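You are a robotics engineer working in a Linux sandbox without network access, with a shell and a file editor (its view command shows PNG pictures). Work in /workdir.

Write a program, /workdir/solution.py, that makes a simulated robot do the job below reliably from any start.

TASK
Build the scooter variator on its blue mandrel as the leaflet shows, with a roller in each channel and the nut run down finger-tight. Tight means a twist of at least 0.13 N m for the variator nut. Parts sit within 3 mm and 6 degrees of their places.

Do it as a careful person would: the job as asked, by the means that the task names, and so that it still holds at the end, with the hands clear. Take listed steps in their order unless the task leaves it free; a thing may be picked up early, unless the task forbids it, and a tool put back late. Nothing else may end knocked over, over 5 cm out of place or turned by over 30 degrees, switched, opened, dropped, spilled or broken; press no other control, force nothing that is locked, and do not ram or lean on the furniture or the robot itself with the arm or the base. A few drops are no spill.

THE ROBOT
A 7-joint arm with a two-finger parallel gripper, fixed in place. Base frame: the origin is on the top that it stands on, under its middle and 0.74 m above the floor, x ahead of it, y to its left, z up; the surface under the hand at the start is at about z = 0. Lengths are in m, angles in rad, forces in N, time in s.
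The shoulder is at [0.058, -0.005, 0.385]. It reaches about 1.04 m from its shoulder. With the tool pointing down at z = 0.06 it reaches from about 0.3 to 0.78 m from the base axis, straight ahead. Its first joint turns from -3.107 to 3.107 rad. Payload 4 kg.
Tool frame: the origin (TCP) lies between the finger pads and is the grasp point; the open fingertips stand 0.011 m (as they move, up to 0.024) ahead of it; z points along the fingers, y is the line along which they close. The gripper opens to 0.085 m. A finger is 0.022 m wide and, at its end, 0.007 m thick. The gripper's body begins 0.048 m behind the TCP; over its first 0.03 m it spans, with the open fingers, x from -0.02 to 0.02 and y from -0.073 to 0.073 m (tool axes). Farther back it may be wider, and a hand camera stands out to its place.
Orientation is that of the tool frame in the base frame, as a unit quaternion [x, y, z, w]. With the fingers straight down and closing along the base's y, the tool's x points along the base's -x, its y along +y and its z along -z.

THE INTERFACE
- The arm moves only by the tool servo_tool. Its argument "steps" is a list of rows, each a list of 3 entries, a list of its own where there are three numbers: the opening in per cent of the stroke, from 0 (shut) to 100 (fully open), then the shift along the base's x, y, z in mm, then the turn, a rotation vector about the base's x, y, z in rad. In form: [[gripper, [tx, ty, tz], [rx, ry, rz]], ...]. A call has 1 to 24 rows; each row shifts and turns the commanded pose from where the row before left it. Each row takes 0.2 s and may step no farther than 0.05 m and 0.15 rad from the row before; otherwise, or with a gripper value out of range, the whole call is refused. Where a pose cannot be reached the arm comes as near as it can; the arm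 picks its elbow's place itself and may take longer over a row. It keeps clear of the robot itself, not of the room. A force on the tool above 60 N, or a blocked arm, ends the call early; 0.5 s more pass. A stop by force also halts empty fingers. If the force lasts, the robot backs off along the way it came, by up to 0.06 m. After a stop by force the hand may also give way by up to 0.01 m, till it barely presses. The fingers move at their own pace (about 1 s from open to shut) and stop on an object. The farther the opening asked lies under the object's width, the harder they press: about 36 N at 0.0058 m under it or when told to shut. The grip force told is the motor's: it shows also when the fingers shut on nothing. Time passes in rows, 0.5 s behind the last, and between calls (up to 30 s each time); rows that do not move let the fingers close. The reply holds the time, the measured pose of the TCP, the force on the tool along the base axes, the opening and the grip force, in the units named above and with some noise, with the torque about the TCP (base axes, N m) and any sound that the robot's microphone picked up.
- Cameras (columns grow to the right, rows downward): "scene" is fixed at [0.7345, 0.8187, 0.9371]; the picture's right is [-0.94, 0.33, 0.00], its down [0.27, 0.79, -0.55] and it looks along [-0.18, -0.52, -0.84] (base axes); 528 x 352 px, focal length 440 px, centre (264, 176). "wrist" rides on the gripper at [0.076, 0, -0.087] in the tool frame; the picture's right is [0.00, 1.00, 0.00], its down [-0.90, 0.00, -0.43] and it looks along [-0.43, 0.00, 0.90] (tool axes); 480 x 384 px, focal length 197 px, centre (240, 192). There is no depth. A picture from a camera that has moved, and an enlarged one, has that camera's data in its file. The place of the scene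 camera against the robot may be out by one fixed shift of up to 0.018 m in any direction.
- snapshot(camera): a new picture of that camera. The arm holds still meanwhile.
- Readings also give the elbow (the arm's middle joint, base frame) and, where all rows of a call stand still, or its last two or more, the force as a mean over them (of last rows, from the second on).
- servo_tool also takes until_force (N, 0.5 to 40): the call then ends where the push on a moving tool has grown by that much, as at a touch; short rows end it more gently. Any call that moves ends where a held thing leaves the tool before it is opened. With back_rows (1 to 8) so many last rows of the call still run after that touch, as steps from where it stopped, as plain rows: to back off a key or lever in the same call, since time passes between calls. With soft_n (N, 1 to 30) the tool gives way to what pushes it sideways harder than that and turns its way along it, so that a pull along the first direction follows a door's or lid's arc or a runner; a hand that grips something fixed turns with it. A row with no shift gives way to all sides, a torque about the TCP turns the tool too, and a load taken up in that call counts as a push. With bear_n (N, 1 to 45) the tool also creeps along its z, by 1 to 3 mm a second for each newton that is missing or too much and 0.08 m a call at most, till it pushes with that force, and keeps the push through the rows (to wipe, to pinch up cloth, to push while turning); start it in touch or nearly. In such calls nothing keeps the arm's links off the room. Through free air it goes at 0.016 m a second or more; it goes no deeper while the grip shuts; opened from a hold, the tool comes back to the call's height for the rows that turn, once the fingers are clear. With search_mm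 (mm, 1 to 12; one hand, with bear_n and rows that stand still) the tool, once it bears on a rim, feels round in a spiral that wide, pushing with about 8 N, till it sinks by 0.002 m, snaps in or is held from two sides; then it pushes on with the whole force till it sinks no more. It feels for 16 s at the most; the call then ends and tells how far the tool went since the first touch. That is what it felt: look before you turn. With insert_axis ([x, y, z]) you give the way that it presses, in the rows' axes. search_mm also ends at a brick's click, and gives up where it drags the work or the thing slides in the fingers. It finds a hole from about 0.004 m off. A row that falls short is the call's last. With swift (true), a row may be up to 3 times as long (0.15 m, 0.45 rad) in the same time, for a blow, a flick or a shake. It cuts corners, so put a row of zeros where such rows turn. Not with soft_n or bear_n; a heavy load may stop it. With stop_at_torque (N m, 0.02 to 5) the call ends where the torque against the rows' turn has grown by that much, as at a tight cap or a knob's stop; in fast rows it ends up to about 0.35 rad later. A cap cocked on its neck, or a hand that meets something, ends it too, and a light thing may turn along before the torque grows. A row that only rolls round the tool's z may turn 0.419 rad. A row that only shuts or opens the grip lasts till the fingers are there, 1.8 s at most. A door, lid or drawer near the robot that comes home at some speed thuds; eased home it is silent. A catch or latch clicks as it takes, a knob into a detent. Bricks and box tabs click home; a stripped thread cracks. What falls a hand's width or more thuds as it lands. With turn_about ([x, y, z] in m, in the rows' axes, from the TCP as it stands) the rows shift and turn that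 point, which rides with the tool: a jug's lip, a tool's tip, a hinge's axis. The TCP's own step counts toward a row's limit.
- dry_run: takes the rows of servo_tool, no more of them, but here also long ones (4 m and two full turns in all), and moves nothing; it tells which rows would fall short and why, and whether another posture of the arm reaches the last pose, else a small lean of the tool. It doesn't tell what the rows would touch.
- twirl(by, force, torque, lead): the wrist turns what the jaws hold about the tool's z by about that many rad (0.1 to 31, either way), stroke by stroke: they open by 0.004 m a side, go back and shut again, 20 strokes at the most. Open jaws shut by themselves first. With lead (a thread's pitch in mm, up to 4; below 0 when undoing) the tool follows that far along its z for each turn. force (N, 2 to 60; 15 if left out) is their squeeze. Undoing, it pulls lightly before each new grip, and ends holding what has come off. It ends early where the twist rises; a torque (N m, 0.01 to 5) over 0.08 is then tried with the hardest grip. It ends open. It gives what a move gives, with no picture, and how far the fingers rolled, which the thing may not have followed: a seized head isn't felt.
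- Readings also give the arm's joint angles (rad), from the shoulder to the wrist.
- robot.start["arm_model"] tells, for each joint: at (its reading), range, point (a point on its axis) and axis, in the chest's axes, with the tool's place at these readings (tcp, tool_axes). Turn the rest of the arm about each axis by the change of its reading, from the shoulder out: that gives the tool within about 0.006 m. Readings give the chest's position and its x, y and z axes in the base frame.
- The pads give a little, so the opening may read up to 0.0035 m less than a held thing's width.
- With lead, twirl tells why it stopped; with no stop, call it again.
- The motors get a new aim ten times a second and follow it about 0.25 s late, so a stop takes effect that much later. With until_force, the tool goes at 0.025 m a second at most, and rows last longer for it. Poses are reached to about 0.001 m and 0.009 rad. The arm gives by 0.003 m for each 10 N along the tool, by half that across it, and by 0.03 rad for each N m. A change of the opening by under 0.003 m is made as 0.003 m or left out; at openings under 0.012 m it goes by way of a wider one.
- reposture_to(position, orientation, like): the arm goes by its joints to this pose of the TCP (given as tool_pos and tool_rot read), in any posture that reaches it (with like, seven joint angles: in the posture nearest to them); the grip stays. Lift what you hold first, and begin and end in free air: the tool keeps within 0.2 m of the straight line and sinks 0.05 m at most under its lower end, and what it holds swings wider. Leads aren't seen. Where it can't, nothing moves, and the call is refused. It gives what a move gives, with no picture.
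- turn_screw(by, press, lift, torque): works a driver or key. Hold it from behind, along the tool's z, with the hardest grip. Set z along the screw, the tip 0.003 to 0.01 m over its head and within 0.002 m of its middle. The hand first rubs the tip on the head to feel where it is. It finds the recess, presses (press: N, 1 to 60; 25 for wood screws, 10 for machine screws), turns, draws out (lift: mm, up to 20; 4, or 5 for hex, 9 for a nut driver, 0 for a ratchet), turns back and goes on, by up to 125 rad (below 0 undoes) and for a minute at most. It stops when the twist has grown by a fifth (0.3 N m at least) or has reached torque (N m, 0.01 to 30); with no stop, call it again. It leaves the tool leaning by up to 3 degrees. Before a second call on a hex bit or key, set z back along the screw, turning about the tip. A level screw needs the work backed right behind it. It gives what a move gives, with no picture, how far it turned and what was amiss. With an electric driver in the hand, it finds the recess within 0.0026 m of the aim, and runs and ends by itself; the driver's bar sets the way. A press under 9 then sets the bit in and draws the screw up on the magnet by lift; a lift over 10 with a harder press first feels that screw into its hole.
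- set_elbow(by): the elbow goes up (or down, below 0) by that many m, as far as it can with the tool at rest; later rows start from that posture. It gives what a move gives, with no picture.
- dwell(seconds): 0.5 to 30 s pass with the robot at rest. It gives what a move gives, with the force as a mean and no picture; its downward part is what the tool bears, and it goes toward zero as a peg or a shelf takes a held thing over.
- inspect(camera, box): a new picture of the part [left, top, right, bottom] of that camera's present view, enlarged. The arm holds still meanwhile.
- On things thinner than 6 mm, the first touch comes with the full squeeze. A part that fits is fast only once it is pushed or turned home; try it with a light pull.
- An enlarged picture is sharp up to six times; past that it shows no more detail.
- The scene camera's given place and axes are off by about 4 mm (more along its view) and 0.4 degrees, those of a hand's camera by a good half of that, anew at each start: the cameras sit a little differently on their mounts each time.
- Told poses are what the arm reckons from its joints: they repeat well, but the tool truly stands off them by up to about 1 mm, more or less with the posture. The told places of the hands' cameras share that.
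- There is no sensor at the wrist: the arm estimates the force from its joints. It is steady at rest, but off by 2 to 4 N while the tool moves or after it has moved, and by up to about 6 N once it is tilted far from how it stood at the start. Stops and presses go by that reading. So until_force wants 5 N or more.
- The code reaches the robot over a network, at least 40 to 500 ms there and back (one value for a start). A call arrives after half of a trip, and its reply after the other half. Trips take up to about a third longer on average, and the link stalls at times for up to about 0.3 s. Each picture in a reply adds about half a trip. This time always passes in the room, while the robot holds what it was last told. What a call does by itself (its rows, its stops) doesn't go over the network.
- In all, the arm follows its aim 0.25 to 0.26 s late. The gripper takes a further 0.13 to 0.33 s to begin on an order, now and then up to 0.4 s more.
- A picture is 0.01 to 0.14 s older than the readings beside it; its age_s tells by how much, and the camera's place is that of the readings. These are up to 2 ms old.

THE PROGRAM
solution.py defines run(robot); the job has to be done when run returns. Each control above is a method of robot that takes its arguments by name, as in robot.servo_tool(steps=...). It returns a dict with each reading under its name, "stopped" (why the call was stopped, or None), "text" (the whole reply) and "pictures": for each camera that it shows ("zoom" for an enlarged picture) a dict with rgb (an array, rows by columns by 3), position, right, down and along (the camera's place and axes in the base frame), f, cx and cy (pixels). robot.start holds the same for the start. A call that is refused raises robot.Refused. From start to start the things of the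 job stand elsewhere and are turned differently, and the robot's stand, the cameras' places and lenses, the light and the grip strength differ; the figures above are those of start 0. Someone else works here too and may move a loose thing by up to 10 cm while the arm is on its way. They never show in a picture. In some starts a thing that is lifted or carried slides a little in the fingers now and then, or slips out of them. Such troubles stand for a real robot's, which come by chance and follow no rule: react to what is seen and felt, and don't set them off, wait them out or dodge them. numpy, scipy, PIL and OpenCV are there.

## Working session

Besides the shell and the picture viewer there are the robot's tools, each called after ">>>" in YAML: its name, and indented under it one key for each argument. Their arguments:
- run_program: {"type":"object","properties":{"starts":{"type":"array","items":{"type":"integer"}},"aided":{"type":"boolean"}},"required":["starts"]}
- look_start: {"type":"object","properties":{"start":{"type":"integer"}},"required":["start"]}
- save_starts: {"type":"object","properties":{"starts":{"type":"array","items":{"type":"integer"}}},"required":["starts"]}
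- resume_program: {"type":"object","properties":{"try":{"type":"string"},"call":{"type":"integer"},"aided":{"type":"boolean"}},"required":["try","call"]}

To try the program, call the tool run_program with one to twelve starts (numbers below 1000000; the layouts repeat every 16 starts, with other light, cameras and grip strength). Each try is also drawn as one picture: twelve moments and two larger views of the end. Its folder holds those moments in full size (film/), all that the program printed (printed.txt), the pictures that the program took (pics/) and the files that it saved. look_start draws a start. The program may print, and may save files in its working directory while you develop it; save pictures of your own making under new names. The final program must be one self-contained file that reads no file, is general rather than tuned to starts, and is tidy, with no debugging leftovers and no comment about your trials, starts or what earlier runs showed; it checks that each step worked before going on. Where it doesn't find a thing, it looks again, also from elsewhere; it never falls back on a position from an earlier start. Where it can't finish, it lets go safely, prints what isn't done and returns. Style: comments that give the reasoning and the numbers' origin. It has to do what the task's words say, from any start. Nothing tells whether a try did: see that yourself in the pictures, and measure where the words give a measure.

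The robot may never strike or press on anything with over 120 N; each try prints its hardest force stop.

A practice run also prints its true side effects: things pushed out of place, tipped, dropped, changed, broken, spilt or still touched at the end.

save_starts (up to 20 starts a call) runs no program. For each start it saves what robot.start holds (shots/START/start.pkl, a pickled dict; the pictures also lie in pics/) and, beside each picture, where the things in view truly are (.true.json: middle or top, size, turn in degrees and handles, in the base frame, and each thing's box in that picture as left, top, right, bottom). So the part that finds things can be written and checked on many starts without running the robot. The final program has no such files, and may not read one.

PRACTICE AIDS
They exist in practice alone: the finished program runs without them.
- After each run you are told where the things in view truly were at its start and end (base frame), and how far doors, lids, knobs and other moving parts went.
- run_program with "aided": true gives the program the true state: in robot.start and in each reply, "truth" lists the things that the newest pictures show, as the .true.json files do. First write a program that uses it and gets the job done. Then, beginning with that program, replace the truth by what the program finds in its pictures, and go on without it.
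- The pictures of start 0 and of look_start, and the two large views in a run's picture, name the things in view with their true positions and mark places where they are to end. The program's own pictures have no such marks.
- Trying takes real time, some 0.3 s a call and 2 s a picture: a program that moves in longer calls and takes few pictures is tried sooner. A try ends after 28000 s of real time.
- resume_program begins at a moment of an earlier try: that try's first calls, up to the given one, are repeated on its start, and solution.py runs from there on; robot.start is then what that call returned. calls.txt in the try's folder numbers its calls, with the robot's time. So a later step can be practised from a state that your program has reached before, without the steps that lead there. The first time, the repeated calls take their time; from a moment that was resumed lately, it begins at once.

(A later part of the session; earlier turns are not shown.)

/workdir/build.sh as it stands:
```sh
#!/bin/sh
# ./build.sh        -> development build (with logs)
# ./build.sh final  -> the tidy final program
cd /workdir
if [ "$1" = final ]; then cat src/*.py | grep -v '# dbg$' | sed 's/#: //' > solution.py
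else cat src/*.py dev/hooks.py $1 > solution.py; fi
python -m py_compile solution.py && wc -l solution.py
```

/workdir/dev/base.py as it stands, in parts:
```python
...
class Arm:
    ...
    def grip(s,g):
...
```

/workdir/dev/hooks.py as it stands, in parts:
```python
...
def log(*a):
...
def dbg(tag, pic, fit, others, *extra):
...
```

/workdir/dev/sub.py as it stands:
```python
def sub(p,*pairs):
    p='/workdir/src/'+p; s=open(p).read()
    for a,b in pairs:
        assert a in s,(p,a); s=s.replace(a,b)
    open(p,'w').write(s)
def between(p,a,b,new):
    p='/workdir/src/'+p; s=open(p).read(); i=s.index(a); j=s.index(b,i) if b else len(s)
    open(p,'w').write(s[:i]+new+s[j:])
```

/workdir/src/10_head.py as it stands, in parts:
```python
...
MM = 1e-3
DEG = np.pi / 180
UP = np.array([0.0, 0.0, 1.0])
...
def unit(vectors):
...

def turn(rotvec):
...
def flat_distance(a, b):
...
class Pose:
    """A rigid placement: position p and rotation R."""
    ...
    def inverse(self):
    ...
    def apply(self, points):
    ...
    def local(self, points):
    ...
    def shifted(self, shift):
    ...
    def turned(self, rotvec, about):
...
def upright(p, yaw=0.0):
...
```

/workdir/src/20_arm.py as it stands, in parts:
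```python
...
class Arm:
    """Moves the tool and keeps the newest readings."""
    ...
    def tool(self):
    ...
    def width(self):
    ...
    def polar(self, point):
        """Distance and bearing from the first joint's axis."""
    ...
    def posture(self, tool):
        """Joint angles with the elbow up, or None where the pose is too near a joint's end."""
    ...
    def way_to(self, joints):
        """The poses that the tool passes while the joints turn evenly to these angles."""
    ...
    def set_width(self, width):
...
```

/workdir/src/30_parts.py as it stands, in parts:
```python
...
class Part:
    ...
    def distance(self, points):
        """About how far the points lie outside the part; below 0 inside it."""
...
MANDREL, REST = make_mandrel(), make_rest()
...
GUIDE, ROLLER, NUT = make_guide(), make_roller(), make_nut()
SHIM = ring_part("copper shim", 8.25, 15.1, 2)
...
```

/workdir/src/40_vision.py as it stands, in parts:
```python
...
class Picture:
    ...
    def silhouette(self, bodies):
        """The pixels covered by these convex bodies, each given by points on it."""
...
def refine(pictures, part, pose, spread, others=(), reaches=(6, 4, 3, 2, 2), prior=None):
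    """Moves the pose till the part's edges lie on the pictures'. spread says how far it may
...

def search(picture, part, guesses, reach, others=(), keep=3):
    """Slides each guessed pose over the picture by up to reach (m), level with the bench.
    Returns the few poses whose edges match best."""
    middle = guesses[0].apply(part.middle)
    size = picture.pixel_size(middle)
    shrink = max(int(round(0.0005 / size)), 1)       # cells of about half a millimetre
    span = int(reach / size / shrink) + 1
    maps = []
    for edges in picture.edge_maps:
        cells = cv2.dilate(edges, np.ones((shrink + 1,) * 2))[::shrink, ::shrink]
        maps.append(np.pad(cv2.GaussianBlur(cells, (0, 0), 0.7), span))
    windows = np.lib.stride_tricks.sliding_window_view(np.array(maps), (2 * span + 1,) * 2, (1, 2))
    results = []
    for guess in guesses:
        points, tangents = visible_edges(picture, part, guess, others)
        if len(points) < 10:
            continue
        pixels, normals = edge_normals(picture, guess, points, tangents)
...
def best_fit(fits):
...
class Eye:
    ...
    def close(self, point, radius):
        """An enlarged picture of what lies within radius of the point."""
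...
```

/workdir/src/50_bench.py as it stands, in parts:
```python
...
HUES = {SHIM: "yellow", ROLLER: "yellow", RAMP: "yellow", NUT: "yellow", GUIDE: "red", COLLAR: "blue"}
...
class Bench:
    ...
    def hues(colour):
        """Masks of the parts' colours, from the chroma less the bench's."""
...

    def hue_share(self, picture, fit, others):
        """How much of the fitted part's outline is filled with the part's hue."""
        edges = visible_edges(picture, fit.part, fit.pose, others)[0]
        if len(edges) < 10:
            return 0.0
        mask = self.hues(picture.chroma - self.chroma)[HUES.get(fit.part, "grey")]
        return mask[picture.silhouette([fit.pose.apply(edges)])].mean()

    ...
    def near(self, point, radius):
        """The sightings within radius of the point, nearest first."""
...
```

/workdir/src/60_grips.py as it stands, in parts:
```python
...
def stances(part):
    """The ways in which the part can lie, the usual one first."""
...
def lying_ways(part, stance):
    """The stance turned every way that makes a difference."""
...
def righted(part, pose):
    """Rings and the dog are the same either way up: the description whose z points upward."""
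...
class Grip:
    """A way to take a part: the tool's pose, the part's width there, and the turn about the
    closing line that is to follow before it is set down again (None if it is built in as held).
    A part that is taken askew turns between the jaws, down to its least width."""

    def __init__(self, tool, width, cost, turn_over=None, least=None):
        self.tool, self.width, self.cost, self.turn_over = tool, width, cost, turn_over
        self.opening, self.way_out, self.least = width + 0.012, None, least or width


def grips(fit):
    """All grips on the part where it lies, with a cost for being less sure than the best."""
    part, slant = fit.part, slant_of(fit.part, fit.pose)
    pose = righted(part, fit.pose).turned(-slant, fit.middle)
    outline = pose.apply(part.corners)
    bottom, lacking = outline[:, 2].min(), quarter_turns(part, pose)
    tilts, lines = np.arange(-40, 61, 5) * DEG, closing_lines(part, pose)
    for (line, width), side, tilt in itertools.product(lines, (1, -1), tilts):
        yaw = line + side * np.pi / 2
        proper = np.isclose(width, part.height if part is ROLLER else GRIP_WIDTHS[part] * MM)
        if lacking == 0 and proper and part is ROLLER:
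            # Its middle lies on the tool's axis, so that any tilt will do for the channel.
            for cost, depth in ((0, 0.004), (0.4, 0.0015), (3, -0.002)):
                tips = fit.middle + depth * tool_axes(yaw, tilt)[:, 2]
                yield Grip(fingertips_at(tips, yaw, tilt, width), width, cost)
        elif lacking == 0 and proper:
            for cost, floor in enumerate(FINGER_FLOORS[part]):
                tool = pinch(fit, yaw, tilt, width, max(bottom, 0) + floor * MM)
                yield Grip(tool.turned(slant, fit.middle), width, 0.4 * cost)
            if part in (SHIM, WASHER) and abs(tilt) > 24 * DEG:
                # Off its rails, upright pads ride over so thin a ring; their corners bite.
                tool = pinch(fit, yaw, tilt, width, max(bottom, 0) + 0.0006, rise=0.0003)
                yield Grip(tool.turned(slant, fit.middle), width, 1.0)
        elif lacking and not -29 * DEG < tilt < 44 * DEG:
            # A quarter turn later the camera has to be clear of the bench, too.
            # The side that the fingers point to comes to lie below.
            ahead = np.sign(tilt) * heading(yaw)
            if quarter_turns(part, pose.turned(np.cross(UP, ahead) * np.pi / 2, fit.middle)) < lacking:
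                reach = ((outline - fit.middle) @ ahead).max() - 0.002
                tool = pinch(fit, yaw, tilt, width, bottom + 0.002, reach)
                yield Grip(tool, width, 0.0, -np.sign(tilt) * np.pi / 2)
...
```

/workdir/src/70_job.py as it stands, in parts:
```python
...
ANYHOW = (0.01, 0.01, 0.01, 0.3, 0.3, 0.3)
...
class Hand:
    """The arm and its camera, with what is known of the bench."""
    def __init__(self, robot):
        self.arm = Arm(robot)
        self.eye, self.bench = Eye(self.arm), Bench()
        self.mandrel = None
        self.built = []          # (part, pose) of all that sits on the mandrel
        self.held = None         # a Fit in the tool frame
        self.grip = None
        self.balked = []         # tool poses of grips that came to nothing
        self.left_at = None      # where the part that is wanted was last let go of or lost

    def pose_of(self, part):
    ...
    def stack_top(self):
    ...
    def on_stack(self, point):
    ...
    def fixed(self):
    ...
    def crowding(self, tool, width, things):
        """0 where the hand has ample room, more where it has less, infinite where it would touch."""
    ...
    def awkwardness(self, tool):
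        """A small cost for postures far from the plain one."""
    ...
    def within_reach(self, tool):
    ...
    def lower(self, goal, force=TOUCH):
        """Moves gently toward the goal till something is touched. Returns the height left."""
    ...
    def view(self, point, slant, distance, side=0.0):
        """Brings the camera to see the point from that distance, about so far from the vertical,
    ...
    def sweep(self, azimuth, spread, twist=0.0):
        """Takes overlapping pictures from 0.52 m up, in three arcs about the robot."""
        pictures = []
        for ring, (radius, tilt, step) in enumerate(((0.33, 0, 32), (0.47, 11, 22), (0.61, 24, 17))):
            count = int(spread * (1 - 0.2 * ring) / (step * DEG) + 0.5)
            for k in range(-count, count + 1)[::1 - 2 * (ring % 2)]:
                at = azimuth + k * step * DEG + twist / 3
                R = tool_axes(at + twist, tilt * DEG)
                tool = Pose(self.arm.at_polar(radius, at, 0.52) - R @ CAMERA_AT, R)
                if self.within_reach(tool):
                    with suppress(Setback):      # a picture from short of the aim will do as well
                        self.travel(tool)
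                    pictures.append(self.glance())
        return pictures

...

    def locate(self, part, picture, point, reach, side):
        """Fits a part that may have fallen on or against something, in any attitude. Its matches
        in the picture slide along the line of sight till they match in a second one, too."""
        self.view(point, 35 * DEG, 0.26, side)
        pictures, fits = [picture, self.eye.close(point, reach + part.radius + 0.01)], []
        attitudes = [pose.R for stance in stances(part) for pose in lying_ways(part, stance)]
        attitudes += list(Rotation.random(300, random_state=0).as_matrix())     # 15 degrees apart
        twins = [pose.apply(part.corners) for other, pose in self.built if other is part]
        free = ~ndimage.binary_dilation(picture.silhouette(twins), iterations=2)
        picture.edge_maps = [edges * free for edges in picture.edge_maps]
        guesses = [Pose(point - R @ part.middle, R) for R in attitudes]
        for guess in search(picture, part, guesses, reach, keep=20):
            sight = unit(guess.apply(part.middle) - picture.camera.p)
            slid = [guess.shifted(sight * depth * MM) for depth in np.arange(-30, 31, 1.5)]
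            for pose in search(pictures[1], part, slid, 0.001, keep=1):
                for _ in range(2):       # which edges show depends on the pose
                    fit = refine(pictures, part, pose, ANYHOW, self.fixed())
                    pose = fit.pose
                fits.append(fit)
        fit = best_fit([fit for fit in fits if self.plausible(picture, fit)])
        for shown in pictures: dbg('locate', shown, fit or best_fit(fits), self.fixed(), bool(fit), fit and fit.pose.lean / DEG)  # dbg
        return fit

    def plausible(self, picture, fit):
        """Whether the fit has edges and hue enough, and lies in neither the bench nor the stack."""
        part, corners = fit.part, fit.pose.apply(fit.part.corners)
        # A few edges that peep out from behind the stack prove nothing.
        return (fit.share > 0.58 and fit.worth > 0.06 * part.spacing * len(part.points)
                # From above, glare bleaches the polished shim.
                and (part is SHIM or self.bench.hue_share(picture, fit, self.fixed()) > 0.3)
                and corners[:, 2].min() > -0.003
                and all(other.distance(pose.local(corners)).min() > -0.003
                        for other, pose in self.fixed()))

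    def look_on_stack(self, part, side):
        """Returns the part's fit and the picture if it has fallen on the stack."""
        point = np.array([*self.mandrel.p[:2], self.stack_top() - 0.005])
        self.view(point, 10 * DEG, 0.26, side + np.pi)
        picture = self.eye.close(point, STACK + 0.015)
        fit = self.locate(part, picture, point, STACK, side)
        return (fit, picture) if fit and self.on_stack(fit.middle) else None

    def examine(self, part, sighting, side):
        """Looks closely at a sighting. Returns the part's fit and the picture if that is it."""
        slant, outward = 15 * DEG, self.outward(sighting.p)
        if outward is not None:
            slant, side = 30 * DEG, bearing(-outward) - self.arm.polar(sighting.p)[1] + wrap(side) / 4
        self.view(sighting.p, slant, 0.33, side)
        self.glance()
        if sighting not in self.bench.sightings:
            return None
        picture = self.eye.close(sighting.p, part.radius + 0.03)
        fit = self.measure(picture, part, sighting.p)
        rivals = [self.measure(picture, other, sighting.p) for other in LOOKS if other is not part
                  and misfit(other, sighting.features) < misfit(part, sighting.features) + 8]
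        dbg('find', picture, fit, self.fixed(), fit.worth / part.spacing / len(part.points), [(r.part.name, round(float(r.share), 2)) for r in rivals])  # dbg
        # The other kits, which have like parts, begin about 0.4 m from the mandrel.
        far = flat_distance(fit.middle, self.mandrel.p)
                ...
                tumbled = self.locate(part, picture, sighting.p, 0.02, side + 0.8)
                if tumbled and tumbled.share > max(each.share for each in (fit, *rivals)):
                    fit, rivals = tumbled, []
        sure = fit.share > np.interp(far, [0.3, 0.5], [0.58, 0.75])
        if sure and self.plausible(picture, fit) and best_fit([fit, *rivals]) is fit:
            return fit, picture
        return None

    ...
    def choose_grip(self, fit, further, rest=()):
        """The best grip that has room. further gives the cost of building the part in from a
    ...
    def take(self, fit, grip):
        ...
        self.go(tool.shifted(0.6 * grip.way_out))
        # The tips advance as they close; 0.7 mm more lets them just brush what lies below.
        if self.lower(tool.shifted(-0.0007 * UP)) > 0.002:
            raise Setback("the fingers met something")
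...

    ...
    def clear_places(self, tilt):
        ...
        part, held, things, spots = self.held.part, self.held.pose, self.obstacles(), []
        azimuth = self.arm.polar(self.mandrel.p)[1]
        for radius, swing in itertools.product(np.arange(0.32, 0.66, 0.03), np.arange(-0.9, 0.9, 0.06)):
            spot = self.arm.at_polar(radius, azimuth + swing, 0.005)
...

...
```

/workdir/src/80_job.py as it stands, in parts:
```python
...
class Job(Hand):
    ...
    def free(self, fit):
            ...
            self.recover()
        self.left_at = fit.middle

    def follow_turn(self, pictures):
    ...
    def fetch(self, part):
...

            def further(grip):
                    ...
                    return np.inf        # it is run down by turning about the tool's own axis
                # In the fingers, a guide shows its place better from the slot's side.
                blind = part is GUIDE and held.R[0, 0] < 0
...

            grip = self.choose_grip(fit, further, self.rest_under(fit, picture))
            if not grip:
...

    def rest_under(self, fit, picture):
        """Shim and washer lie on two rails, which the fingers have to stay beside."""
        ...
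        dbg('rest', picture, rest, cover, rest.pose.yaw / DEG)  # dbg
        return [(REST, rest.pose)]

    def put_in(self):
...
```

```bash
cd /workdir/dev && cat > ed.py <<'EOF'
from sub import *
sub('40_vision.py',
('def search(picture, part, guesses, reach, others=(), keep=3):','def search(picture, part, guesses, reach, others=(), keep=3, within=True):'),
('    Returns the few poses whose edges match best."""','    Returns the few poses whose edges match best. within masks the pixels that count."""'),
('cv2.dilate(edges, np.ones','cv2.dilate(edges * within, np.ones'))
sub('50_bench.py',
('''    def hue_share(self, picture, fit, others):''','''    def hue_mask(self, picture, part):
        return self.hues(picture.chroma - self.chroma)[HUES.get(part, "grey")]

    def hue_share(self, picture, fit, others):'''),
('''        mask = self.hues(picture.chroma - self.chroma)[HUES.get(fit.part, "grey")]
        return mask[picture.silhouette([fit.pose.apply(edges)])].mean()''',
'''        return self.hue_mask(picture, fit.part)[picture.silhouette([fit.pose.apply(edges)])].mean()'''))
sub('70_job.py',
('''        free = ~ndimage.binary_dilation(picture.silhouette(twins), iterations=2)
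        picture.edge_maps = [edges * free for edges in picture.edge_maps]
''','''        hue = ndimage.binary_opening(self.bench.hue_mask(picture, part), iterations=2)
        within = ndimage.binary_dilation((hue | (part is SHIM)) & ~picture.silhouette(twins), iterations=4)
'''),
('reach, keep=20):','reach, keep=20, within=within):'))
sub('80_job.py',
('''        self.left_at = None
        for sighting in self.bench.near(fit''','''        left_at, self.left_at = self.left_at, None
        for sighting in self.bench.near(fit'''),
('        self.left_at = fit.middle\n','        self.left_at = left_at\n'))
EOF
python ed.py && cd .. && ./build.sh
```

```text
2226 solution.py
```

>>> resume_program:
  try: "021_start96"
  call: 317

```text
start 96: the program ran to its end; ended at 691 s after 66 calls; force stops 0; side effects: none; picture: runs/027_start96/film.png
truly, at the start (base frame, m): starter dog middle [0.549, 0.43, 0.005], turned 6.0 degrees; finned drive face middle [0.691, 0.47, 0.016], turned -67.0 degrees; copper shim middle [0.485, 0.352, 0.015], turned -113.0 degrees; long drive boss middle [0.618, 0.337, 0.018], turned -94.0 degrees; sliding face middle [0.899, 0.315, 0.021], turned 23.0 degrees; roller weight middle [0.617, 0.098, 0.01], turned -27.0 degrees; roller weight middle [0.719, 0.305, 0.01], turned 83.0 degrees; roller weight middle [0.764, 0.339, 0.01], turned 96.0 degrees; roller weight middle [0.624, 0.019, 0.01], turned -147.0 degrees; roller weight middle [0.745, 0.23, 0.01], turned -134.0 degrees; roller weight middle [0.513, -0.122, 0.01], turned 90.0 degrees; ramp plate middle [0.511, 0.063, 0.009], turned 105.0 degrees; slide guide middle [0.381, 0.269, 0.008], turned 77.0 degrees; slide guide middle [0.682, 0.138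, 0.008], turned -115.0 degrees; slide guide middle [0.421, 0.365, 0.008], turned -161.0 degrees; spacer collar middle [0.482, -0.086, 0.006], turned -89.0 degrees
truly, at the end (base frame, m): finned drive face middle [0.633, 0.216, 0.05], turned -73.0 degrees; long drive boss middle [0.633, 0.215, 0.085], turned -134.0 degrees; sliding face middle [0.633, 0.215, 0.088], turned 103.0 degrees; roller weight middle [0.617, 0.098, 0.01], turned -27.0 degrees; roller weight middle [0.607, 0.223, 0.088], turned -17.0 degrees; roller weight middle [0.764, 0.339, 0.01], turned 96.0 degrees; roller weight middle [0.624, 0.019, 0.01], turned -147.0 degrees; roller weight middle [0.745, 0.23, 0.01], turned -134.0 degrees; roller weight middle [0.513, -0.122, 0.01], turned 90.0 degrees; ramp plate middle [0.511, 0.063, 0.009], turned 105.0 degrees; slide guide middle [0.381, 0.269, 0.008], turned 77.0 degrees; slide guide middle [0.421, 0.365, 0.008], turned -161.0 degrees; spacer collar middle [0.482, -0.086, 0.006], turned -89.0 degrees; steel washer middle [0.462, 0.297, 0.015], turned -113.0 degrees; variator nut middle [0.679, -0.09, 0.007], turned -127.0 degrees; shim rest middle [0.473, 0.324, 0.007], turned -113.0 degrees
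roller: it can't be made out in the fingers
The variator is built and its nut is tight.
```

>>> resume_program:
  try: "021_start101"
  call: 241

```text
start 101: the program ran to its end; ended at 790 s after 140 calls; force stops 0; side effects: none; picture: runs/028_start101/film.png
truly, at the start (base frame, m): starter dog middle [0.717, 0.278, 0.005], turned 146.0 degrees; finned drive face middle [0.647, 0.521, 0.016], turned 29.0 degrees; copper shim middle [0.456, 0.205, 0.015], turned -132.0 degrees; long drive boss middle [0.53, 0.367, 0.018], turned -154.0 degrees; sliding face middle [0.878, 0.291, 0.021], turned 161.0 degrees; roller weight middle [0.67, 0.141, 0.01], turned 136.0 degrees; roller weight middle [0.852, 0.169, 0.01], turned 163.0 degrees; roller weight middle [0.716, 0.18, 0.01], turned 46.0 degrees; roller weight middle [0.738, 0.041, 0.01], turned 142.0 degrees; roller weight middle [0.528, 0.246, 0.01], turned -178.0 degrees; roller weight middle [0.665, 0.317, 0.01], turned -80.0 degrees; ramp plate middle [0.536, 0.086, 0.009], turned -162.0 degrees; slide guide middle [0.466, 0.284, 0.008], turned 117.0 degrees; slide guide middle [0.349, 0.1, 0.008], turned -43.0 degrees; slide guide middle [0.486, -0.063, 0.008], turned -160.0 degrees; spacer collar middle [0.364, 0.216, 0.006], turned -16.0 degrees
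truly, at the end (base frame, m): finned drive face middle [0.633, 0.216, 0.05], turned 55.0 degrees; copper shim middle [0.48, 0.215, 0.01], turned 177.0 degrees; long drive boss middle [0.53, 0.367, 0.018], turned -154.0 degrees; sliding face middle [0.878, 0.291, 0.021], turned 161.0 degrees; roller weight middle [0.501, 0.436, 0.01], turned -135.0 degrees; roller weight middle [0.852, 0.169, 0.01], turned 163.0 degrees; roller weight middle [0.436, 0.373, 0.01], turned 45.0 degrees; roller weight middle [0.738, 0.041, 0.01], turned 142.0 degrees; roller weight middle [0.528, 0.246, 0.01], turned -178.0 degrees; roller weight middle [0.665, 0.317, 0.01], turned -80.0 degrees; ramp plate middle [0.536, 0.086, 0.009], turned -162.0 degrees; slide guide middle [0.466, 0.284, 0.008], turned 117.0 degrees; slide guide middle [0.349, 0.1, 0.008], turned -43.0 degrees; slide guide middle [0.486, -0.063, 0.008], turned -160.0 degrees; spacer collar middle [0.364, 0.216, 0.006], turned -16.0 degrees; steel washer middle [0.416, 0.161, 0.015], turned -132.0 degrees
copper shim: there is no room for the fingers
copper shim: there is no room for the fingers
copper shim: there is no room for the fingers
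copper shim: there is no room for the fingers
copper shim: there is no room for the fingers
copper shim: there is no room for the fingers
copper shim: there is no room for the fingers
copper shim: there is no room for the fingers
copper shim: there is no room for the fingers
copper shim: there is no room for the fingers
Not finished, as the copper shim couldn't be built in. Still to do: fit the copper shim, run the nut down.
```

>>> resume_program:
  try: "021_start98"
  call: 225

```text
start 98: the program ran to its end; ended at 614 s after 111 calls; force stops 0; side effects: none; picture: runs/029_start98/film.png
truly, at the start (base frame, m): starter dog middle [0.115, 0.531, 0.005], turned -157.0 degrees; finned drive face middle [0.09, 0.732, 0.016], turned -105.0 degrees; copper shim middle [0.205, 0.445, 0.015], turned -90.0 degrees; long drive boss middle [0.28, 0.66, 0.018], turned -4.0 degrees; sliding face middle [0.425, 0.771, 0.021], turned 13.0 degrees; roller weight middle [0.314, 0.276, 0.01], turned 125.0 degrees; roller weight middle [0.204, 0.624, 0.01], turned -10.0 degrees; roller weight middle [0.211, 0.72, 0.01], turned 56.0 degrees; roller weight middle [0.37, 0.623, 0.01], turned -128.0 degrees; roller weight middle [0.169, 0.254, 0.01], turned -112.0 degrees; roller weight middle [0.374, 0.494, 0.01], turned 117.0 degrees; ramp plate middle [0.299, 0.411, 0.009], turned 90.0 degrees; slide guide middle [0.216, 0.499, 0.008], turned -179.0 degrees; slide guide middle [0.417, 0.283, 0.008], turned 103.0 degrees; slide guide middle [0.376, 0.297, 0.008], turned 153.0 degrees; spacer collar middle [0.091, 0.426, 0.006], turned -58.0 degrees
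truly, at the end (base frame, m): finned drive face middle [0.295, 0.55, 0.05], turned -116.0 degrees; copper shim middle [0.236, 0.482, 0.001], turned -99.0 degrees; long drive boss middle [0.28, 0.66, 0.018], turned -4.0 degrees; sliding face middle [0.425, 0.771, 0.021], turned 13.0 degrees; roller weight middle [0.314, 0.276, 0.01], turned 125.0 degrees; roller weight middle [0.202, 0.622, 0.01], turned -11.0 degrees; roller weight middle [0.268, 0.85, 0.01], turned 66.0 degrees; roller weight middle [0.37, 0.623, 0.01], turned -128.0 degrees; roller weight middle [0.169, 0.254, 0.01], turned -112.0 degrees; roller weight middle [0.374, 0.494, 0.01], turned 117.0 degrees; ramp plate middle [0.299, 0.411, 0.009], turned 90.0 degrees; slide guide middle [0.216, 0.499, 0.008], turned -179.0 degrees; slide guide middle [0.417, 0.283, 0.008], turned 103.0 degrees; slide guide middle [0.376, 0.297, 0.008], turned 153.0 degrees; spacer collar middle [0.091, 0.426, 0.006], turned -58.0 degrees; steel washer middle [0.205, 0.385, 0.015], turned -90.0 degrees
copper shim: there is no room for the fingers
copper shim: there is no room for the fingers
copper shim: there is no room for the fingers
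copper shim: there is no room for the fingers
copper shim: there is no room for the fingers
copper shim: there is no room for the fingers
copper shim: there is no room for the fingers
copper shim: there is no room for the fingers
copper shim: there is no room for the fingers
copper shim: there is no room for the fingers
Not finished, as the copper shim couldn't be built in. Still to do: fit the copper shim, run the nut down.
```

```bash
cd /workdir; for r in 027_start96 028_start101 029_start98; do echo $r; grep -v "^  go" runs/$r/log.txt | head -24 | cut -c1-170; done
```

```text
027_start96
RESUME {'run': '021_start96', 'start': 96, 'call': 317, 'time': 557.5, 'state': '/workdir/runs/021_start96/state_05.bin', 'parts': 1, 'left_at': [0.6544, 0.2356, 0.2299]}
STATE 5 call 317
== roller 0 t 558
  d501_locate_roller 0.802 at [661.9 240.2 95.8] True 66.6
  d502_locate_roller 0.802 at [661.9 240.2 95.8] True 66.6
  grip cost 2.88 yaw/tilt 24.1 5 open 0.021 turn None r 0.646
  d503_hover_roller 0.609 at [661.9 240.5 95.8] [0.02 0.33 -0.02]
  lower  miss [-0.57 -0.01 -0.49] [2.7, 0.8, 1.0]
  closed 15.1 for 15 23.1
  d504_hand_roller 0.276 at [652.6 234.8 118.0] FAILED
SETBACK it can't be made out in the fingers at [654.2 236.4 140.5]
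  aside [0.46 0.18 0.03] 5
  lower stopped in row 10: the force on the tool changed by as much  miss [-0.04 0.34 6.9] [1.1, 1.3, -0.9]
== roller 1 t 636
  d505_find_roller 0.803 at [452.4 174.4 10.7] 0.342 []
  grip cost 0.00496 yaw/tilt -0.807 0 open 0.027 turn None r 0.429
  d506_hover_roller 0.916 at [452.1 174.8 12.1] [-0.32 0.38 1.4]
  lower  miss [0.20 0.22 -0.09] [1.4, 1.3, 1.1]
  closed 14.9 for 15 23.7
  d507_hand_roller 1 at [601.4 222.4 115.0] [0.44 -0.15 -0.76] [-0.39 -0.11 -0.02] 
  d508_turn_sliding 0.952 at [632.4 214.4 89.4] -2.18 [-0.26 -0.68 67.1]
  lower  miss [-0.02 -0.28 0.16] [2.6, 1.2, 0.5]
  reached 7.91 over seat; left 0.163
  d509_turn_sliding 0.966 at [632.4 214.4 89.1] 0.381 [-0.17 -0.65 66.7]
028_start101
RESUME {'run': '021_start101', 'start': 101, 'call': 241, 'time': 417.9, 'state': '/workdir/runs/021_start101/state_02.bin', 'parts': 1, 'left_at': [0.6351, 0.21580000000
STATE 2 call 241
== copper shim 0 t 418
  d501_locate_copper 0.963 at [633.4 215.7 64.3] True 0.922
  d502_locate_copper 0.963 at [633.4 215.7 64.3] True 0.922
  d503_find_roller 0.754 at [670.1 140.9 10.1] 0.373 [('nut', 0.37)]
  grip cost 0.438 yaw/tilt -56.7 -15 open 0.027 turn None r 0.629
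  d504_hover_roller 0.929 at [670.8 140.6 11.0] [0.69 -0.23 0.84]
  lower  miss [-0.01 -0.28 0.12] [1.7, 0.4, 3.0]
  closed 14.7 for 15 41
  aside [0.50 0.44 0.03] -15
  lower stopped in row 10: the force on the tool changed by as much  miss [0.70 0.73 3.0] [2.9, 0.1, 2.3]
SETBACK there is no room for the fingers at [503.8 438.7 73.8]
== copper shim 1 t 498
  d505_locate_copper 0.899 at [633.5 215.5 65.1] True 0.945
  d506_locate_copper 0.899 at [633.5 215.5 65.1] True 0.945
SETBACK there is no room for the fingers at [650.6 170.2 204.6]
== copper shim 2 t 526
  d507_locate_copper 0.918 at [633.6 215.6 64.7] True 179
  d508_locate_copper 0.918 at [633.6 215.6 64.7] True 179
SETBACK there is no room for the fingers at [651.4 170.3 204.1]
== copper shim 3 t 559
  d509_locate_copper 0.908 at [633.5 215.7 64.2] True 179
  d510_locate_copper 0.908 at [633.5 215.7 64.2] True 179
029_start98
RESUME {'run': '021_start98', 'start': 98, 'call': 225, 'time': 315.1, 'state': '/workdir/runs/021_start98/state_02.bin', 'parts': 1, 'left_at': [0.2352, 0.4794, 0.2299]}
STATE 2 call 225
== copper shim 0 t 316
  d501_locate_copper 0.966 at [295.9 550.5 63.6] True 179
  d502_locate_copper 0.966 at [295.9 550.5 63.6] True 179
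SETBACK there is no room for the fingers at [341.5 531.1 204.0]
== copper shim 1 t 341
  d503_locate_copper 0.901 at [296.2 550.1 63.7] True 0.576
  d504_locate_copper 0.901 at [296.2 550.1 63.7] True 0.576
SETBACK there is no room for the fingers at [341.1 531.4 204.3]
== copper shim 2 t 370
  d505_locate_copper 0.861 at [296.2 550.1 64.4] True 1.57
  d506_locate_copper 0.861 at [296.2 550.1 64.4] True 1.57
SETBACK there is no room for the fingers at [340.4 531.5 204.2]
== copper shim 3 t 401
  d507_locate_copper 0.955 at [295.8 550.6 63.3] True 179
  d508_locate_copper 0.955 at [295.8 550.6 63.3] True 179
SETBACK there is no room for the fingers at [341.4 531.0 204.7]
== copper shim 4 t 431
  d509_locate_copper 0.899 at [296.2 550.2 64.5] True 180
  d510_locate_copper 0.899 at [296.2 550.2 64.5] True 180
SETBACK there is no room for the fingers at [341.6 531.5 204.6]
== copper shim 5 t 462
  d511_locate_copper 0.89 at [296.2 550.1 63.6] True 178
```

```bash
cd /workdir/dev && cat > ed.py <<'EOF'
from sub import *
between('70_job.py','    def locate(','    def look_on_stack(','''    def locate(self, part, picture, point, reach, side):
        """Fits a part that may have fallen on or against something, in any attitude. Its matches
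        in one picture slide along the line of sight till they match in a second one, too."""
        self.view(point, 35 * DEG, 0.26, side)
        pictures, fits = [picture, self.eye.close(point, reach + part.radius + 0.01)], []
        attitudes = [pose.R for stance in stances(part) for pose in lying_ways(part, stance)]
        attitudes += list(Rotation.random(300, random_state=0).as_matrix())     # 15 degrees apart
        guesses = [Pose(point - R @ part.middle, R) for R in attitudes]
        twins = [pose.apply(part.corners) for other, pose in self.built if other is part]
        for first, second in (pictures, pictures[::-1]):
            hue = self.bench.hue_mask(first, part) & ~first.silhouette(twins)
            within = ndimage.binary_dilation(ndimage.binary_opening(hue, iterations=2), iterations=6)
            for guess in search(first, part, guesses, reach, keep=12, within=within):
                sight = unit(guess.apply(part.middle) - first.camera.p)
                slid = [guess.shifted(sight * depth * MM) for depth in np.arange(-30, 31, 1.5)]
                for pose in search(second, part, slid, 0.001, keep=1):
                    # Which edges show depends on the pose, so it is fitted twice.
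                    pose = refine(pictures, part, pose, ANYHOW, self.fixed()).pose
                    fits.append(refine(pictures, part, pose, ANYHOW, self.fixed()))
        fit = best_fit([fit for fit in fits if self.plausible(pictures, fit)])
        for shown in pictures: dbg('locate', shown, fit or best_fit(fits), self.fixed(), bool(fit), fit and fit.pose.lean / DEG)  # dbg
        return fit

    def plausible(self, pictures, fit):
        """Whether the fit has edges and hue enough, and lies in neither the bench nor the stack."""
        part, corners = fit.part, fit.pose.apply(fit.part.corners)
        # A few edges that peep out from behind the stack prove nothing.
        edges = fit.share > 0.58 and fit.worth > 0.06 * part.spacing * len(part.points)
        # From above, glare bleaches the polished shim. But the finned face's hub has its shape.
        hue = part is SHIM and not self.on_stack(fit.middle) or any(
            self.bench.hue_share(picture, fit, self.fixed()) > 0.3 for picture in pictures)
        sunk = min(other.distance(pose.local(corners)).min() for other, pose in self.fixed())
        return edges and hue and min(sunk, corners[:, 2].min()) > -0.003

''')
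sub('70_job.py',('self.plausible(picture, fit) and best_fit([fit, *rivals]) is fit:\n            return fit, picture\n        return None',
 'self.plausible([picture], fit) and best_fit([fit, *rivals]) is fit:\n            return fit, picture\n        return None'),
('''                if tumbled and tumbled.share > max(each.share for each in (fit, *rivals)):
                    fit, rivals = tumbled, []
''','''                if tumbled and tumbled.share > max(0.65, *(each.share for each in (fit, *rivals))):
                    return tumbled, picture
'''))
EOF
python ed.py && cd .. && ./build.sh
```

```text
2226 solution.py
```

>>> resume_program:
  try: "021_start101"
  call: 241

```text
start 101: the program ran to its end; ended at 753 s after 166 calls; force stops 0; side effects: none; picture: runs/030_start101/film.png
truly, at the start (base frame, m): starter dog middle [0.717, 0.278, 0.005], turned 146.0 degrees; finned drive face middle [0.647, 0.521, 0.016], turned 29.0 degrees; copper shim middle [0.456, 0.205, 0.015], turned -132.0 degrees; long drive boss middle [0.53, 0.367, 0.018], turned -154.0 degrees; sliding face middle [0.878, 0.291, 0.021], turned 161.0 degrees; roller weight middle [0.67, 0.141, 0.01], turned 136.0 degrees; roller weight middle [0.852, 0.169, 0.01], turned 163.0 degrees; roller weight middle [0.716, 0.18, 0.01], turned 46.0 degrees; roller weight middle [0.738, 0.041, 0.01], turned 142.0 degrees; roller weight middle [0.528, 0.246, 0.01], turned -178.0 degrees; roller weight middle [0.665, 0.317, 0.01], turned -80.0 degrees; ramp plate middle [0.536, 0.086, 0.009], turned -162.0 degrees; slide guide middle [0.466, 0.284, 0.008], turned 117.0 degrees; slide guide middle [0.349, 0.1, 0.008], turned -43.0 degrees; slide guide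 middle [0.486, -0.063, 0.008], turned -160.0 degrees; spacer collar middle [0.364, 0.216, 0.006], turned -16.0 degrees
truly, at the end (base frame, m): finned drive face middle [0.633, 0.215, 0.05], turned 55.0 degrees; copper shim middle [0.633, 0.216, 0.066], turned 111.0 degrees; long drive boss middle [0.53, 0.367, 0.018], turned -154.0 degrees; sliding face middle [0.878, 0.291, 0.021], turned 161.0 degrees; roller weight middle [0.67, 0.141, 0.01], turned 136.0 degrees; roller weight middle [0.852, 0.169, 0.01], turned 163.0 degrees; roller weight middle [0.436, 0.373, 0.01], turned 45.0 degrees; roller weight middle [0.738, 0.041, 0.01], turned 142.0 degrees; roller weight middle [0.528, 0.246, 0.01], turned -178.0 degrees; roller weight middle [0.665, 0.317, 0.01], turned -80.0 degrees; ramp plate middle [0.536, 0.086, 0.009], turned -162.0 degrees; slide guide middle [0.466, 0.284, 0.008], turned 117.0 degrees; slide guide middle [0.349, 0.1, 0.008], turned -43.0 degrees; slide guide middle [0.486, -0.063, 0.008], turned -160.0 degrees; spacer collar middle [0.364, 0.216, 0.006], turned -16.0 degrees; steel washer middle [0.415, 0.159, 0.015], turned -132.0 degrees
copper shim: it won't go into its place
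copper shim: the fingers didn't close on it
copper shim: the fingers didn't close on it
copper shim: the fingers didn't close on it
The variator is built and its nut is tight.
```

>>> resume_program:
  try: "021_start98"
  call: 225

```text
start 98: the program ran to its end; ended at 1292 s after 606 calls; force stops 0; side effects: none; picture: runs/031_start98/film.png
truly, at the start (base frame, m): starter dog middle [0.115, 0.531, 0.005], turned -157.0 degrees; finned drive face middle [0.09, 0.732, 0.016], turned -105.0 degrees; copper shim middle [0.205, 0.445, 0.015], turned -90.0 degrees; long drive boss middle [0.28, 0.66, 0.018], turned -4.0 degrees; sliding face middle [0.425, 0.771, 0.021], turned 13.0 degrees; roller weight middle [0.314, 0.276, 0.01], turned 125.0 degrees; roller weight middle [0.204, 0.624, 0.01], turned -10.0 degrees; roller weight middle [0.211, 0.72, 0.01], turned 56.0 degrees; roller weight middle [0.37, 0.623, 0.01], turned -128.0 degrees; roller weight middle [0.169, 0.254, 0.01], turned -112.0 degrees; roller weight middle [0.374, 0.494, 0.01], turned 117.0 degrees; ramp plate middle [0.299, 0.411, 0.009], turned 90.0 degrees; slide guide middle [0.216, 0.499, 0.008], turned -179.0 degrees; slide guide middle [0.417, 0.283, 0.008], turned 103.0 degrees; slide guide middle [0.376, 0.297, 0.008], turned 153.0 degrees; spacer collar middle [0.091, 0.426, 0.006], turned -58.0 degrees
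truly, at the end (base frame, m): finned drive face middle [0.295, 0.55, 0.05], turned -116.0 degrees; copper shim middle [0.295, 0.55, 0.122], turned -56.0 degrees; long drive boss middle [0.28, 0.66, 0.018], turned -4.0 degrees; sliding face middle [0.425, 0.771, 0.021], turned 13.0 degrees; roller weight middle [0.314, 0.276, 0.01], turned 125.0 degrees; roller weight middle [0.202, 0.622, 0.01], turned -11.0 degrees; roller weight middle [0.268, 0.85, 0.01], turned 66.0 degrees; roller weight middle [0.37, 0.623, 0.01], turned -128.0 degrees; roller weight middle [0.169, 0.254, 0.01], turned -112.0 degrees; roller weight middle [0.374, 0.494, 0.01], turned 117.0 degrees; ramp plate middle [0.299, 0.411, 0.009], turned 90.0 degrees; slide guide middle [0.112, 0.498, 0.008], turned 114.0 degrees; slide guide middle [0.417, 0.283, 0.008], turned 103.0 degrees; slide guide middle [0.376, 0.297, 0.008], turned 153.0 degrees; spacer collar middle [0.091, 0.426, 0.006], turned -58.0 degrees; steel washer middle [0.205, 0.385, 0.015], turned -90.0 degrees
copper shim: there is no room for the fingers
copper shim: the fingers didn't close on it
copper shim: it slipped out
Not finished, as no copper shim was found. Still to do: fit the copper shim, run the nut down.
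```

```bash
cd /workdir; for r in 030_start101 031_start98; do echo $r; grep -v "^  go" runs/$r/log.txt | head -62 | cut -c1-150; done
```

```text
030_start101
RESUME {'run': '021_start101', 'start': 101, 'call': 241, 'time': 417.9, 'state': '/workdir/runs/021_start101/state_02.bin', 'parts': 1, 'left_at': [0
STATE 2 call 241
== copper shim 0 t 418
  d501_locate_copper 0.31 at [674.3 299.6 27.2] False None
  d502_locate_copper 0.31 at [674.3 299.6 27.2] False None
  d503_find_copper 0.39 at [481.8 217.3 0.98] 0.0173 [('nut', 0.38)]
  d504_locate_copper 0.931 at [480.7 216.5 7.6] True 37.3
  d505_locate_copper 0.931 at [480.7 216.5 7.6] True 37.3
  grip cost 0.00101 yaw/tilt -1.72 0.373 open 0.0422 turn None r 0.478
  d506_hover_copper 0.956 at [479.6 215.7 9.7] [-1.1 -0.86 2.0]
  lower  miss [0.17 0.02 -0.45] [2.3, -0.3, 1.8]
  closed 28.8 for 30.2 40.5
  d507_hand_copper 0.947 at [631.8 216.1 159.9] [-1.7 0.25 -0.70] [1.1 5.7 -0.15] SLID
  lower stopped in row 8: the force on the tool changed by as much a miss [-0.46 -0.65 53.5] [1.4, 0.5, 1.7]
  reached 57.5 over seat; left 53.5
  d508_hand_copper 0.977 at [633.8 217.1 160.3] [0.36 -0.02 -0.33] [-0.39 -12.0 -0.48] 
  lower stopped in row 9: the force on the tool changed by as much a miss [0.63 0.83 61.2] [0.7, -0.6, 1.5]
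  reached 59.2 over seat; left 59.2
  d509_hand_copper 0.958 at [633.7 217.4 160.0] [-0.03 0.02 -0.25] [-0.31 -10.7 -0.64] 
  lower stopped in row 18: the force on the tool changed by as much  miss [-0.73 0.01 7.9] [-0.1, -0.3, 3.9]
  reached 6.02 over seat; left 5.91
  d510_hand_copper 0.926 at [633.5 215.8 160.2] [0.00 -0.01 -0.28] [0.36 -3.8 -0.19] 
  lower stopped in row 10: the force on the tool changed by as much  miss [0.22 -1.3 56.4] [0.5, -2.4, 3.1]
  reached 54.4 over seat; left 54.4
  d511_hand_copper 0.984 at [633.6 217.9 161.3] [0.41 -0.02 -0.47] [0.82 -20.9 -0.77] 
  lower  miss [1.1 0.61 7.1] [-2.8, -5.7, 15.9]
  reached 5.28 over seat; left 5.1
SETBACK it won't go into its place at [618.6 214.2 169.4]
  aside [0.50 0.44 0.03] 0.373
  lower  miss [0.19 0.03 0.82] [1.3, 0.1, 1.1]
== copper shim 1 t 586
  d512_find_copper 0.984 at [492.2 427.6 0.80] 0.682 [('nut', 0.45)]
  grip cost 1.76 yaw/tilt -12 25 open 0.0422 turn None r 0.607
  d513_hover_copper 0.939 at [491.8 427.3 0.62] [-0.42 -0.29 -0.18]
  lower  miss [0.73 0.36 -0.26] [0.6, -1.1, 1.0]
  closed 0 for 30.2 33.1
SETBACK the fingers didn't close on it at [492.3 426.8 27.9]
== copper shim 2 t 617
  d514_find_copper 0.978 at [490.4 432.7 0.76] 0.676 [('nut', 0.51)]
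  grip cost 1.78 yaw/tilt 46.8 25 open 0.0422 turn None r 0.61
  d515_hover_copper 0.94 at [490.2 431.7 0.71] [-0.24 -0.97 -0.04]
  lower  miss [0.28 -0.18 0.21] [0.0, -0.3, 0.1]
  closed 0 for 30.2 32.8
SETBACK the fingers didn't close on it at [490.1 431.4 28.2]
== copper shim 3 t 649
  d516_find_copper 0.982 at [489.3 433.5 0.83] 0.683 [('nut', 0.49)]
  grip cost 1.8 yaw/tilt 17.3 25 open 0.0422 turn None r 0.609
  d517_hover_copper 0.939 at [488.9 432.7 0.73] [-0.40 -0.81 -0.10]
  lower  miss [-0.13 0.39 -0.13] [0.5, -0.5, 2.0]
  closed 0 for 30.2 29.3
SETBACK the fingers didn't close on it at [488.4 433.3 28.1]
== copper shim 4 t 681
  d518_find_copper 0.976 at [488.0 436.3 0.77] 0.674 [('nut', 0.49)]
  grip cost 1.79 yaw/tilt 63.5 25 open 0.0422 turn None r 0.611
  d519_hover_copper 0.938 at [487.9 435.0 0.85] [-0.06 -1.3 0.08]
  lower  miss [0.25 -0.35 -0.01] [1.2, 0.1, 1.2]
  closed 28.8 for 30.2 40.5
  d520_hand_copper 0.933 at [633.3 215.9 159.7] [-0.33 0.33 0.40] [0.02 -3.6 -0.11] 
  lower  miss [0.02 -0.34 1.5] [0.9, -1.4, 2.7]
  reached -0.533 over seat; left -0.527
  d521_check_copper 0.95 at [633.6 216.9 66.0] [0.50 0.49 0.49]
  off [0.15 1.1 -0.24] -89.1
031_start98
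RESUME {'run': '021_start98', 'start': 98, 'call': 225, 'time': 315.1, 'state': '/workdir/runs/021_start98/state_02.bin', 'parts': 1, 'left_at': [0.23
STATE 2 call 225
== copper shim 0 t 316
  d501_locate_copper 0.463 at [284.5 485.1 58.9] False None
  d502_locate_copper 0.463 at [284.5 485.1 58.9] False None
  d503_find_copper 0.933 at [236.7 482.5 0.71] 0.631 [('nut', 0.46)]
  d504_find_slide 0.819 at [216.2 499.7 7.7] 0.359 []
  grip cost 7.05 yaw/tilt 76.4 -30 open 0.0346 turn 0 r 0.527
  d505_hover_slide 0.857 at [216.7 498.8 7.4] [0.57 -0.91 -0.38]
  lower  miss [0.01 -0.34 0.13] [-0.5, 1.2, -1.3]
  closed 22.4 for 22.6 30.4
  aside [0.11 0.51 0.03] -30
  lower  miss [-0.02 0.21 1.2] [-4.0, 0.9, 2.8]
SETBACK there is no room for the fingers at [113.9 512.2 72.6]
== copper shim 1 t 404
  d506_locate_copper 0.446 at [262.8 466.6 40.5] False None
  d507_locate_copper 0.446 at [262.8 466.6 40.5] False None
  d508_find_copper 0.251 at [195.9 462.8 1.0] -0.17 [('nut', 0.36)]
  d509_locate_copper 0.538 at [194.2 443.3 -6.4] False None
  d510_locate_copper 0.538 at [194.2 443.3 -6.4] False None
  d511_find_copper 0.992 at [236.7 481.9 0.60] 0.697 [('nut', 0.43)]
  grip cost 2.84 yaw/tilt -22.5 25 open 0.0422 turn None r 0.513
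  d512_hover_copper 0.931 at [236.0 481.6 0.18] [-0.72 -0.31 -0.42]
  lower  miss [-0.03 0.17 -0.21] [-0.8, 0.2, -1.5]
  closed 0 for 30.2 25
SETBACK the fingers didn't close on it at [239.8 477.6 28.9]
== copper shim 2 t 494
  d513_locate_copper 0.436 at [279.6 483.0 56.9] False None
  d514_locate_copper 0.436 at [279.6 483.0 56.9] False None
  d515_find_copper 0.992 at [237.0 482.2 0.65] 0.699 [('nut', 0.47)]
  grip cost 2.92 yaw/tilt 154 -25 open 0.0422 turn None r 0.513
  d516_hover_copper 0.954 at [237.1 482.4 0.46] [0.14 0.21 -0.19]
  lower  miss [0.04 -0.28 -0.04] [-0.7, 0.1, -0.9]
  closed 28.9 for 30.2 30.6
  REFUSED [1.1 0.65 -0.20 1.7 0.68 0.54 2.1] [1.0 1.2 0.0 0.52 -0.26 1.8 -0.66]
  d517_hand_copper 0.935 at [296.8 550.6 160.5] [-0.27 0.16 -0.19] [-0.49 -0.04 -0.76] 
  lower stopped in row 9: the force on the tool changed by as much a miss [-1.3 -0.82 47.6] [-4.7, -1.5, 1.2]
  reached 55.6 over seat; left 47.6
  d518_hand_copper 0.934 at [297.1 550.7 159.9] [-0.42 -0.02 0.20] [-0.61 -14.4 -0.22] 
  lower stopped in row 7: the force on the tool changed by as much a miss [1.7 0.35 57.4] [-2.9, 0.1, -0.8]
SETBACK it slipped out at [293.3 548.9 160.5]
  d519_check_copper 0.744 at [295.6 551.1 63.7] [0.0 0.0 0.0]
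  d520_check_copper 0.712 at [296.0 550.6 64.0] [0.0 0.0 0.0]
  d521_check_copper 0.762 at [296.2 550.5 63.8] [0.0 0.0 0.0]
== copper shim 3 t 613
  d522_locate_copper 0.424 at [300.1 489.8 64.4] False None
  d523_locate_copper 0.424 at [300.1 489.8 64.4] False None
  d524_find_copper 0.448 at [483.5 265.1 1.1] 0.0819 [('roller', 0.6), ('nut', 0.94)]
  d525_find_copper 0.326 at [201.1 628.5 0.92] -0.0679 [('roller', 0.8), ('nut', 0.38)]
  d526_find_copper 0.323 at [377.5 497.7 0.99] -0.071 [('roller', 0.8), ('nut', 0.39)]
  d527_locate_copper 0.468 at [367.1 490.0 18.0] False None
  d528_locate_copper 0.468 at [367.1 490.0 18.0] False None
  d529_find_copper 0.387 at [173.1 256.4 1.0] 0.0139 [('roller', 0.78), ('nut', 0.41)]
  d530_locate_copper 0.406 at [170.3 261.7 -24.3] False None
  d531_locate_copper 0.406 at [170.3 261.7 -24.3] False None
  REFUSED [1.7 -0.10 -0.07 1.9 -0.01 1.4 0.66] [1.9 0.16 0.0 1.7 -0.13 1.2 0.69]
  REFUSED [1.4 0.42 -0.03 1.4 -0.28 1.0 0.77] [1.8 0.42 0.0 1.4 -0.30 1.0 0.78]
  d532_locate_copper 0.541 at [308.4 467.4 13.2] False None
  d533_locate_copper 0.541 at [308.4 467.4 13.2] False None
  d534_find_copper 0.519 at [479.3 264.7 0.94] 0.164 [('roller', 0.59), ('nut', 0.94)]
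  d535_find_copper 0.368 at [314.4 277.2 15.0] -0.00897 [('roller', 0.8), ('nut', 0.36)]
  d536_find_copper 0.344 at [204.3 622.0 15.0] -0.0385 [('roller', 0.8), ('nut', 0.37)]
```

```bash
cd /workdir/dev && cat > ed.py <<'EOF'
from sub import *
sub('60_grips.py',
('''    A part that is taken askew turns between the jaws, down to its least width."""

    def __init__(self, tool, width, cost, turn_over=None, least=None):
        self.tool, self.width, self.cost, self.turn_over = tool, width, cost, turn_over
        self.opening, self.way_out, self.least = width + 0.012, None, least or width
''','''    A part that is taken askew turns between the jaws, down to its least width. The tips advance
    as they close, so pressing on by 0.7 mm lets them just brush what lies below."""

    def __init__(self, tool, width, cost, turn_over=None, least=None, press=0.0007):
        self.tool, self.width, self.cost, self.turn_over = tool, width, cost, turn_over
        self.least, self.press = least or width, press
        self.opening, self.way_out = width + 0.012, None
'''),
('abs(tilt) > 24 * DEG:','abs(tilt) > 29 * DEG:'),
('yield Grip(tool.turned(slant, fit.middle), width, 1.0)','yield Grip(tool.turned(slant, fit.middle), width, 1.0, press=0.0022)'))
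sub('70_job.py',
('''        # The tips advance as they close; 0.7 mm more lets them just brush what lies below.
        if self.lower(tool.shifted(-0.0007 * UP)) > 0.002:''','''        if self.lower(tool.shifted(-grip.press * UP)) > grip.press + 0.0013:'''),
('''        self.left_at = None      #''','''        self.rests = {}          # for shim and washer: their place on the rails, and the rails
        self.left_at = None      #'''),
('''        azimuth = self.arm.polar(self.mandrel.p)[1]
        for radius, swing in''','''        if part in self.rests:       # it is gripped best from there
            place, rails = self.rests[part]
            tools = [upright(place, yaw) @ held.inverse() for yaw in np.arange(0, 360, 10) * DEG]
            rated = [(self.crowding(tool, self.grip.width + 0.005, things + rails)
                      + self.awkwardness(tool), tool) for tool in tools]
            yield from (tool for cost, tool in sorted(rated, key=lambda pair: pair[0])
                        if cost < np.inf and self.within_reach(tool))
        azimuth = self.arm.polar(self.mandrel.p)[1]
        for radius, swing in'''),
('''    def look_on_stack(self, part, side):
        """Returns the part's fit and the picture if it has fallen on the stack."""
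        point = np.array([*self.mandrel.p[:2], self.stack_top() - 0.005])
''','''    def look_on_stack(self, part, height, side):
        """Returns the part's fit and the picture if it lies on the stack or hangs on the shaft,
        within 30 mm of that height."""
        point = np.array([*self.mandrel.p[:2], height])
'''),
('''                with suppress(Setback):
                    if found := self.look_on_stack(part, 1.3 * (-1) ** round_):''','''                # A ring that cocks does so at the shaft's taper, 0.124 m up.
                height = 0.124 if round_ % 2 else self.stack_top() - 0.005
                with suppress(Setback):
                    if found := self.look_on_stack(part, height, 1.3 * (-1) ** (round_ // 2)):'''))
sub('80_job.py',
('            pose = righted(part, fit.pose)\n','            pose, rails = righted(part, fit.pose), self.rails_under(fit, picture)\n'),
('''                # In the fingers, a guide''','''                if part in self.rests and not rails:
                    return np.inf        # held by its very edge, it would swing on the shaft
                # In the fingers, a guide'''),
('self.choose_grip(fit, further, self.rest_under(fit, picture))','self.choose_grip(fit, further, rails)'),
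('def rest_under(','def rails_under('),
('''        return [(REST, rest.pose)]
''','''        self.rests[fit.part] = fit.pose.p, [(REST, rest.pose)]
        return [(REST, rest.pose)]
'''))
EOF
python ed.py && cd .. && cat > dev/drop.py <<'EOF'


# ---- drop injection (development only): opens the jaws at a random point of a carry ----
import random as _random
_RND = _random.Random()
_DROP = dict(left=None, chance={'roller': 0.15, 'slide guide': 0.2}, default=0.25, count=0, most=4, span=(0.0, 0.5))
_take0 = Hand.take
def _take(self, fit, grip):
    if not _DROP.get('seeded'):
        _RND.seed(int(self.mandrel.p[0] * 1e7)); _DROP['seeded'] = True
    _DROP['left'] = None
    _take0(self, fit, grip)
    key = fit.part.name
    if _DROP['count'] < _DROP['most'] and _DROP.get('last') != (key, len(self.built)) and _RND.random() < _DROP['chance'].get(key, _DROP['default']):
        way = flat_distance(fit.middle, self.mandrel.p) + (0.04 if fit.part in (ROLLER, GUIDE) else 0.11)
        _DROP['left'] = _RND.uniform(0, way); _DROP['last'] = (key, len(self.built))
Hand.take = _take
_move0, _swing0 = Arm.move, Arm.swing
def _lose(arm):
    _DROP['left'] = None; _DROP['count'] += 1
    log('INJECT drop at', arm.tool.p / MM)
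    arm.set_width(arm.width + 0.003); arm.set_width(0.0)
def _between(a, b, k):
    return Pose(a.p + (b.p - a.p) * k, turn(Rotation.from_matrix(b.R @ a.R.T).as_rotvec() * k) @ a.R)
def _move(self, *goals, **o):
    if _DROP['left'] is not None and self.opening == 0 and len(goals) == 1 and 'until_force' not in o:
        d = np.linalg.norm(goals[0].p - self.aim.p)
        if _DROP['left'] < d:
            k = _DROP['left'] / d; _DROP['left'] = None
            _move0(self, _between(self.aim, goals[0], k), **o); _lose(self)
            return 'the held thing left'
        _DROP['left'] -= d
    return _move0(self, *goals, **o)
def _swing(self, tool):
    if _DROP['left'] is not None and self.opening == 0:
        d = np.linalg.norm(tool.p - self.aim.p)
        if _DROP['left'] < d:
            way = self.way_to(self.posture(tool)); k = int(_DROP['left'] / d * len(way)); _DROP['left'] = None
            if k: _move0(self, *way[:k], step=0.045)
            _lose(self)
            return 'the held thing left'
        _DROP['left'] -= d
    return _swing0(self, tool)
Arm.move, Arm.swing = _move, _swing
EOF
./build.sh dev/drop.py
```

```text
2285 solution.py
```

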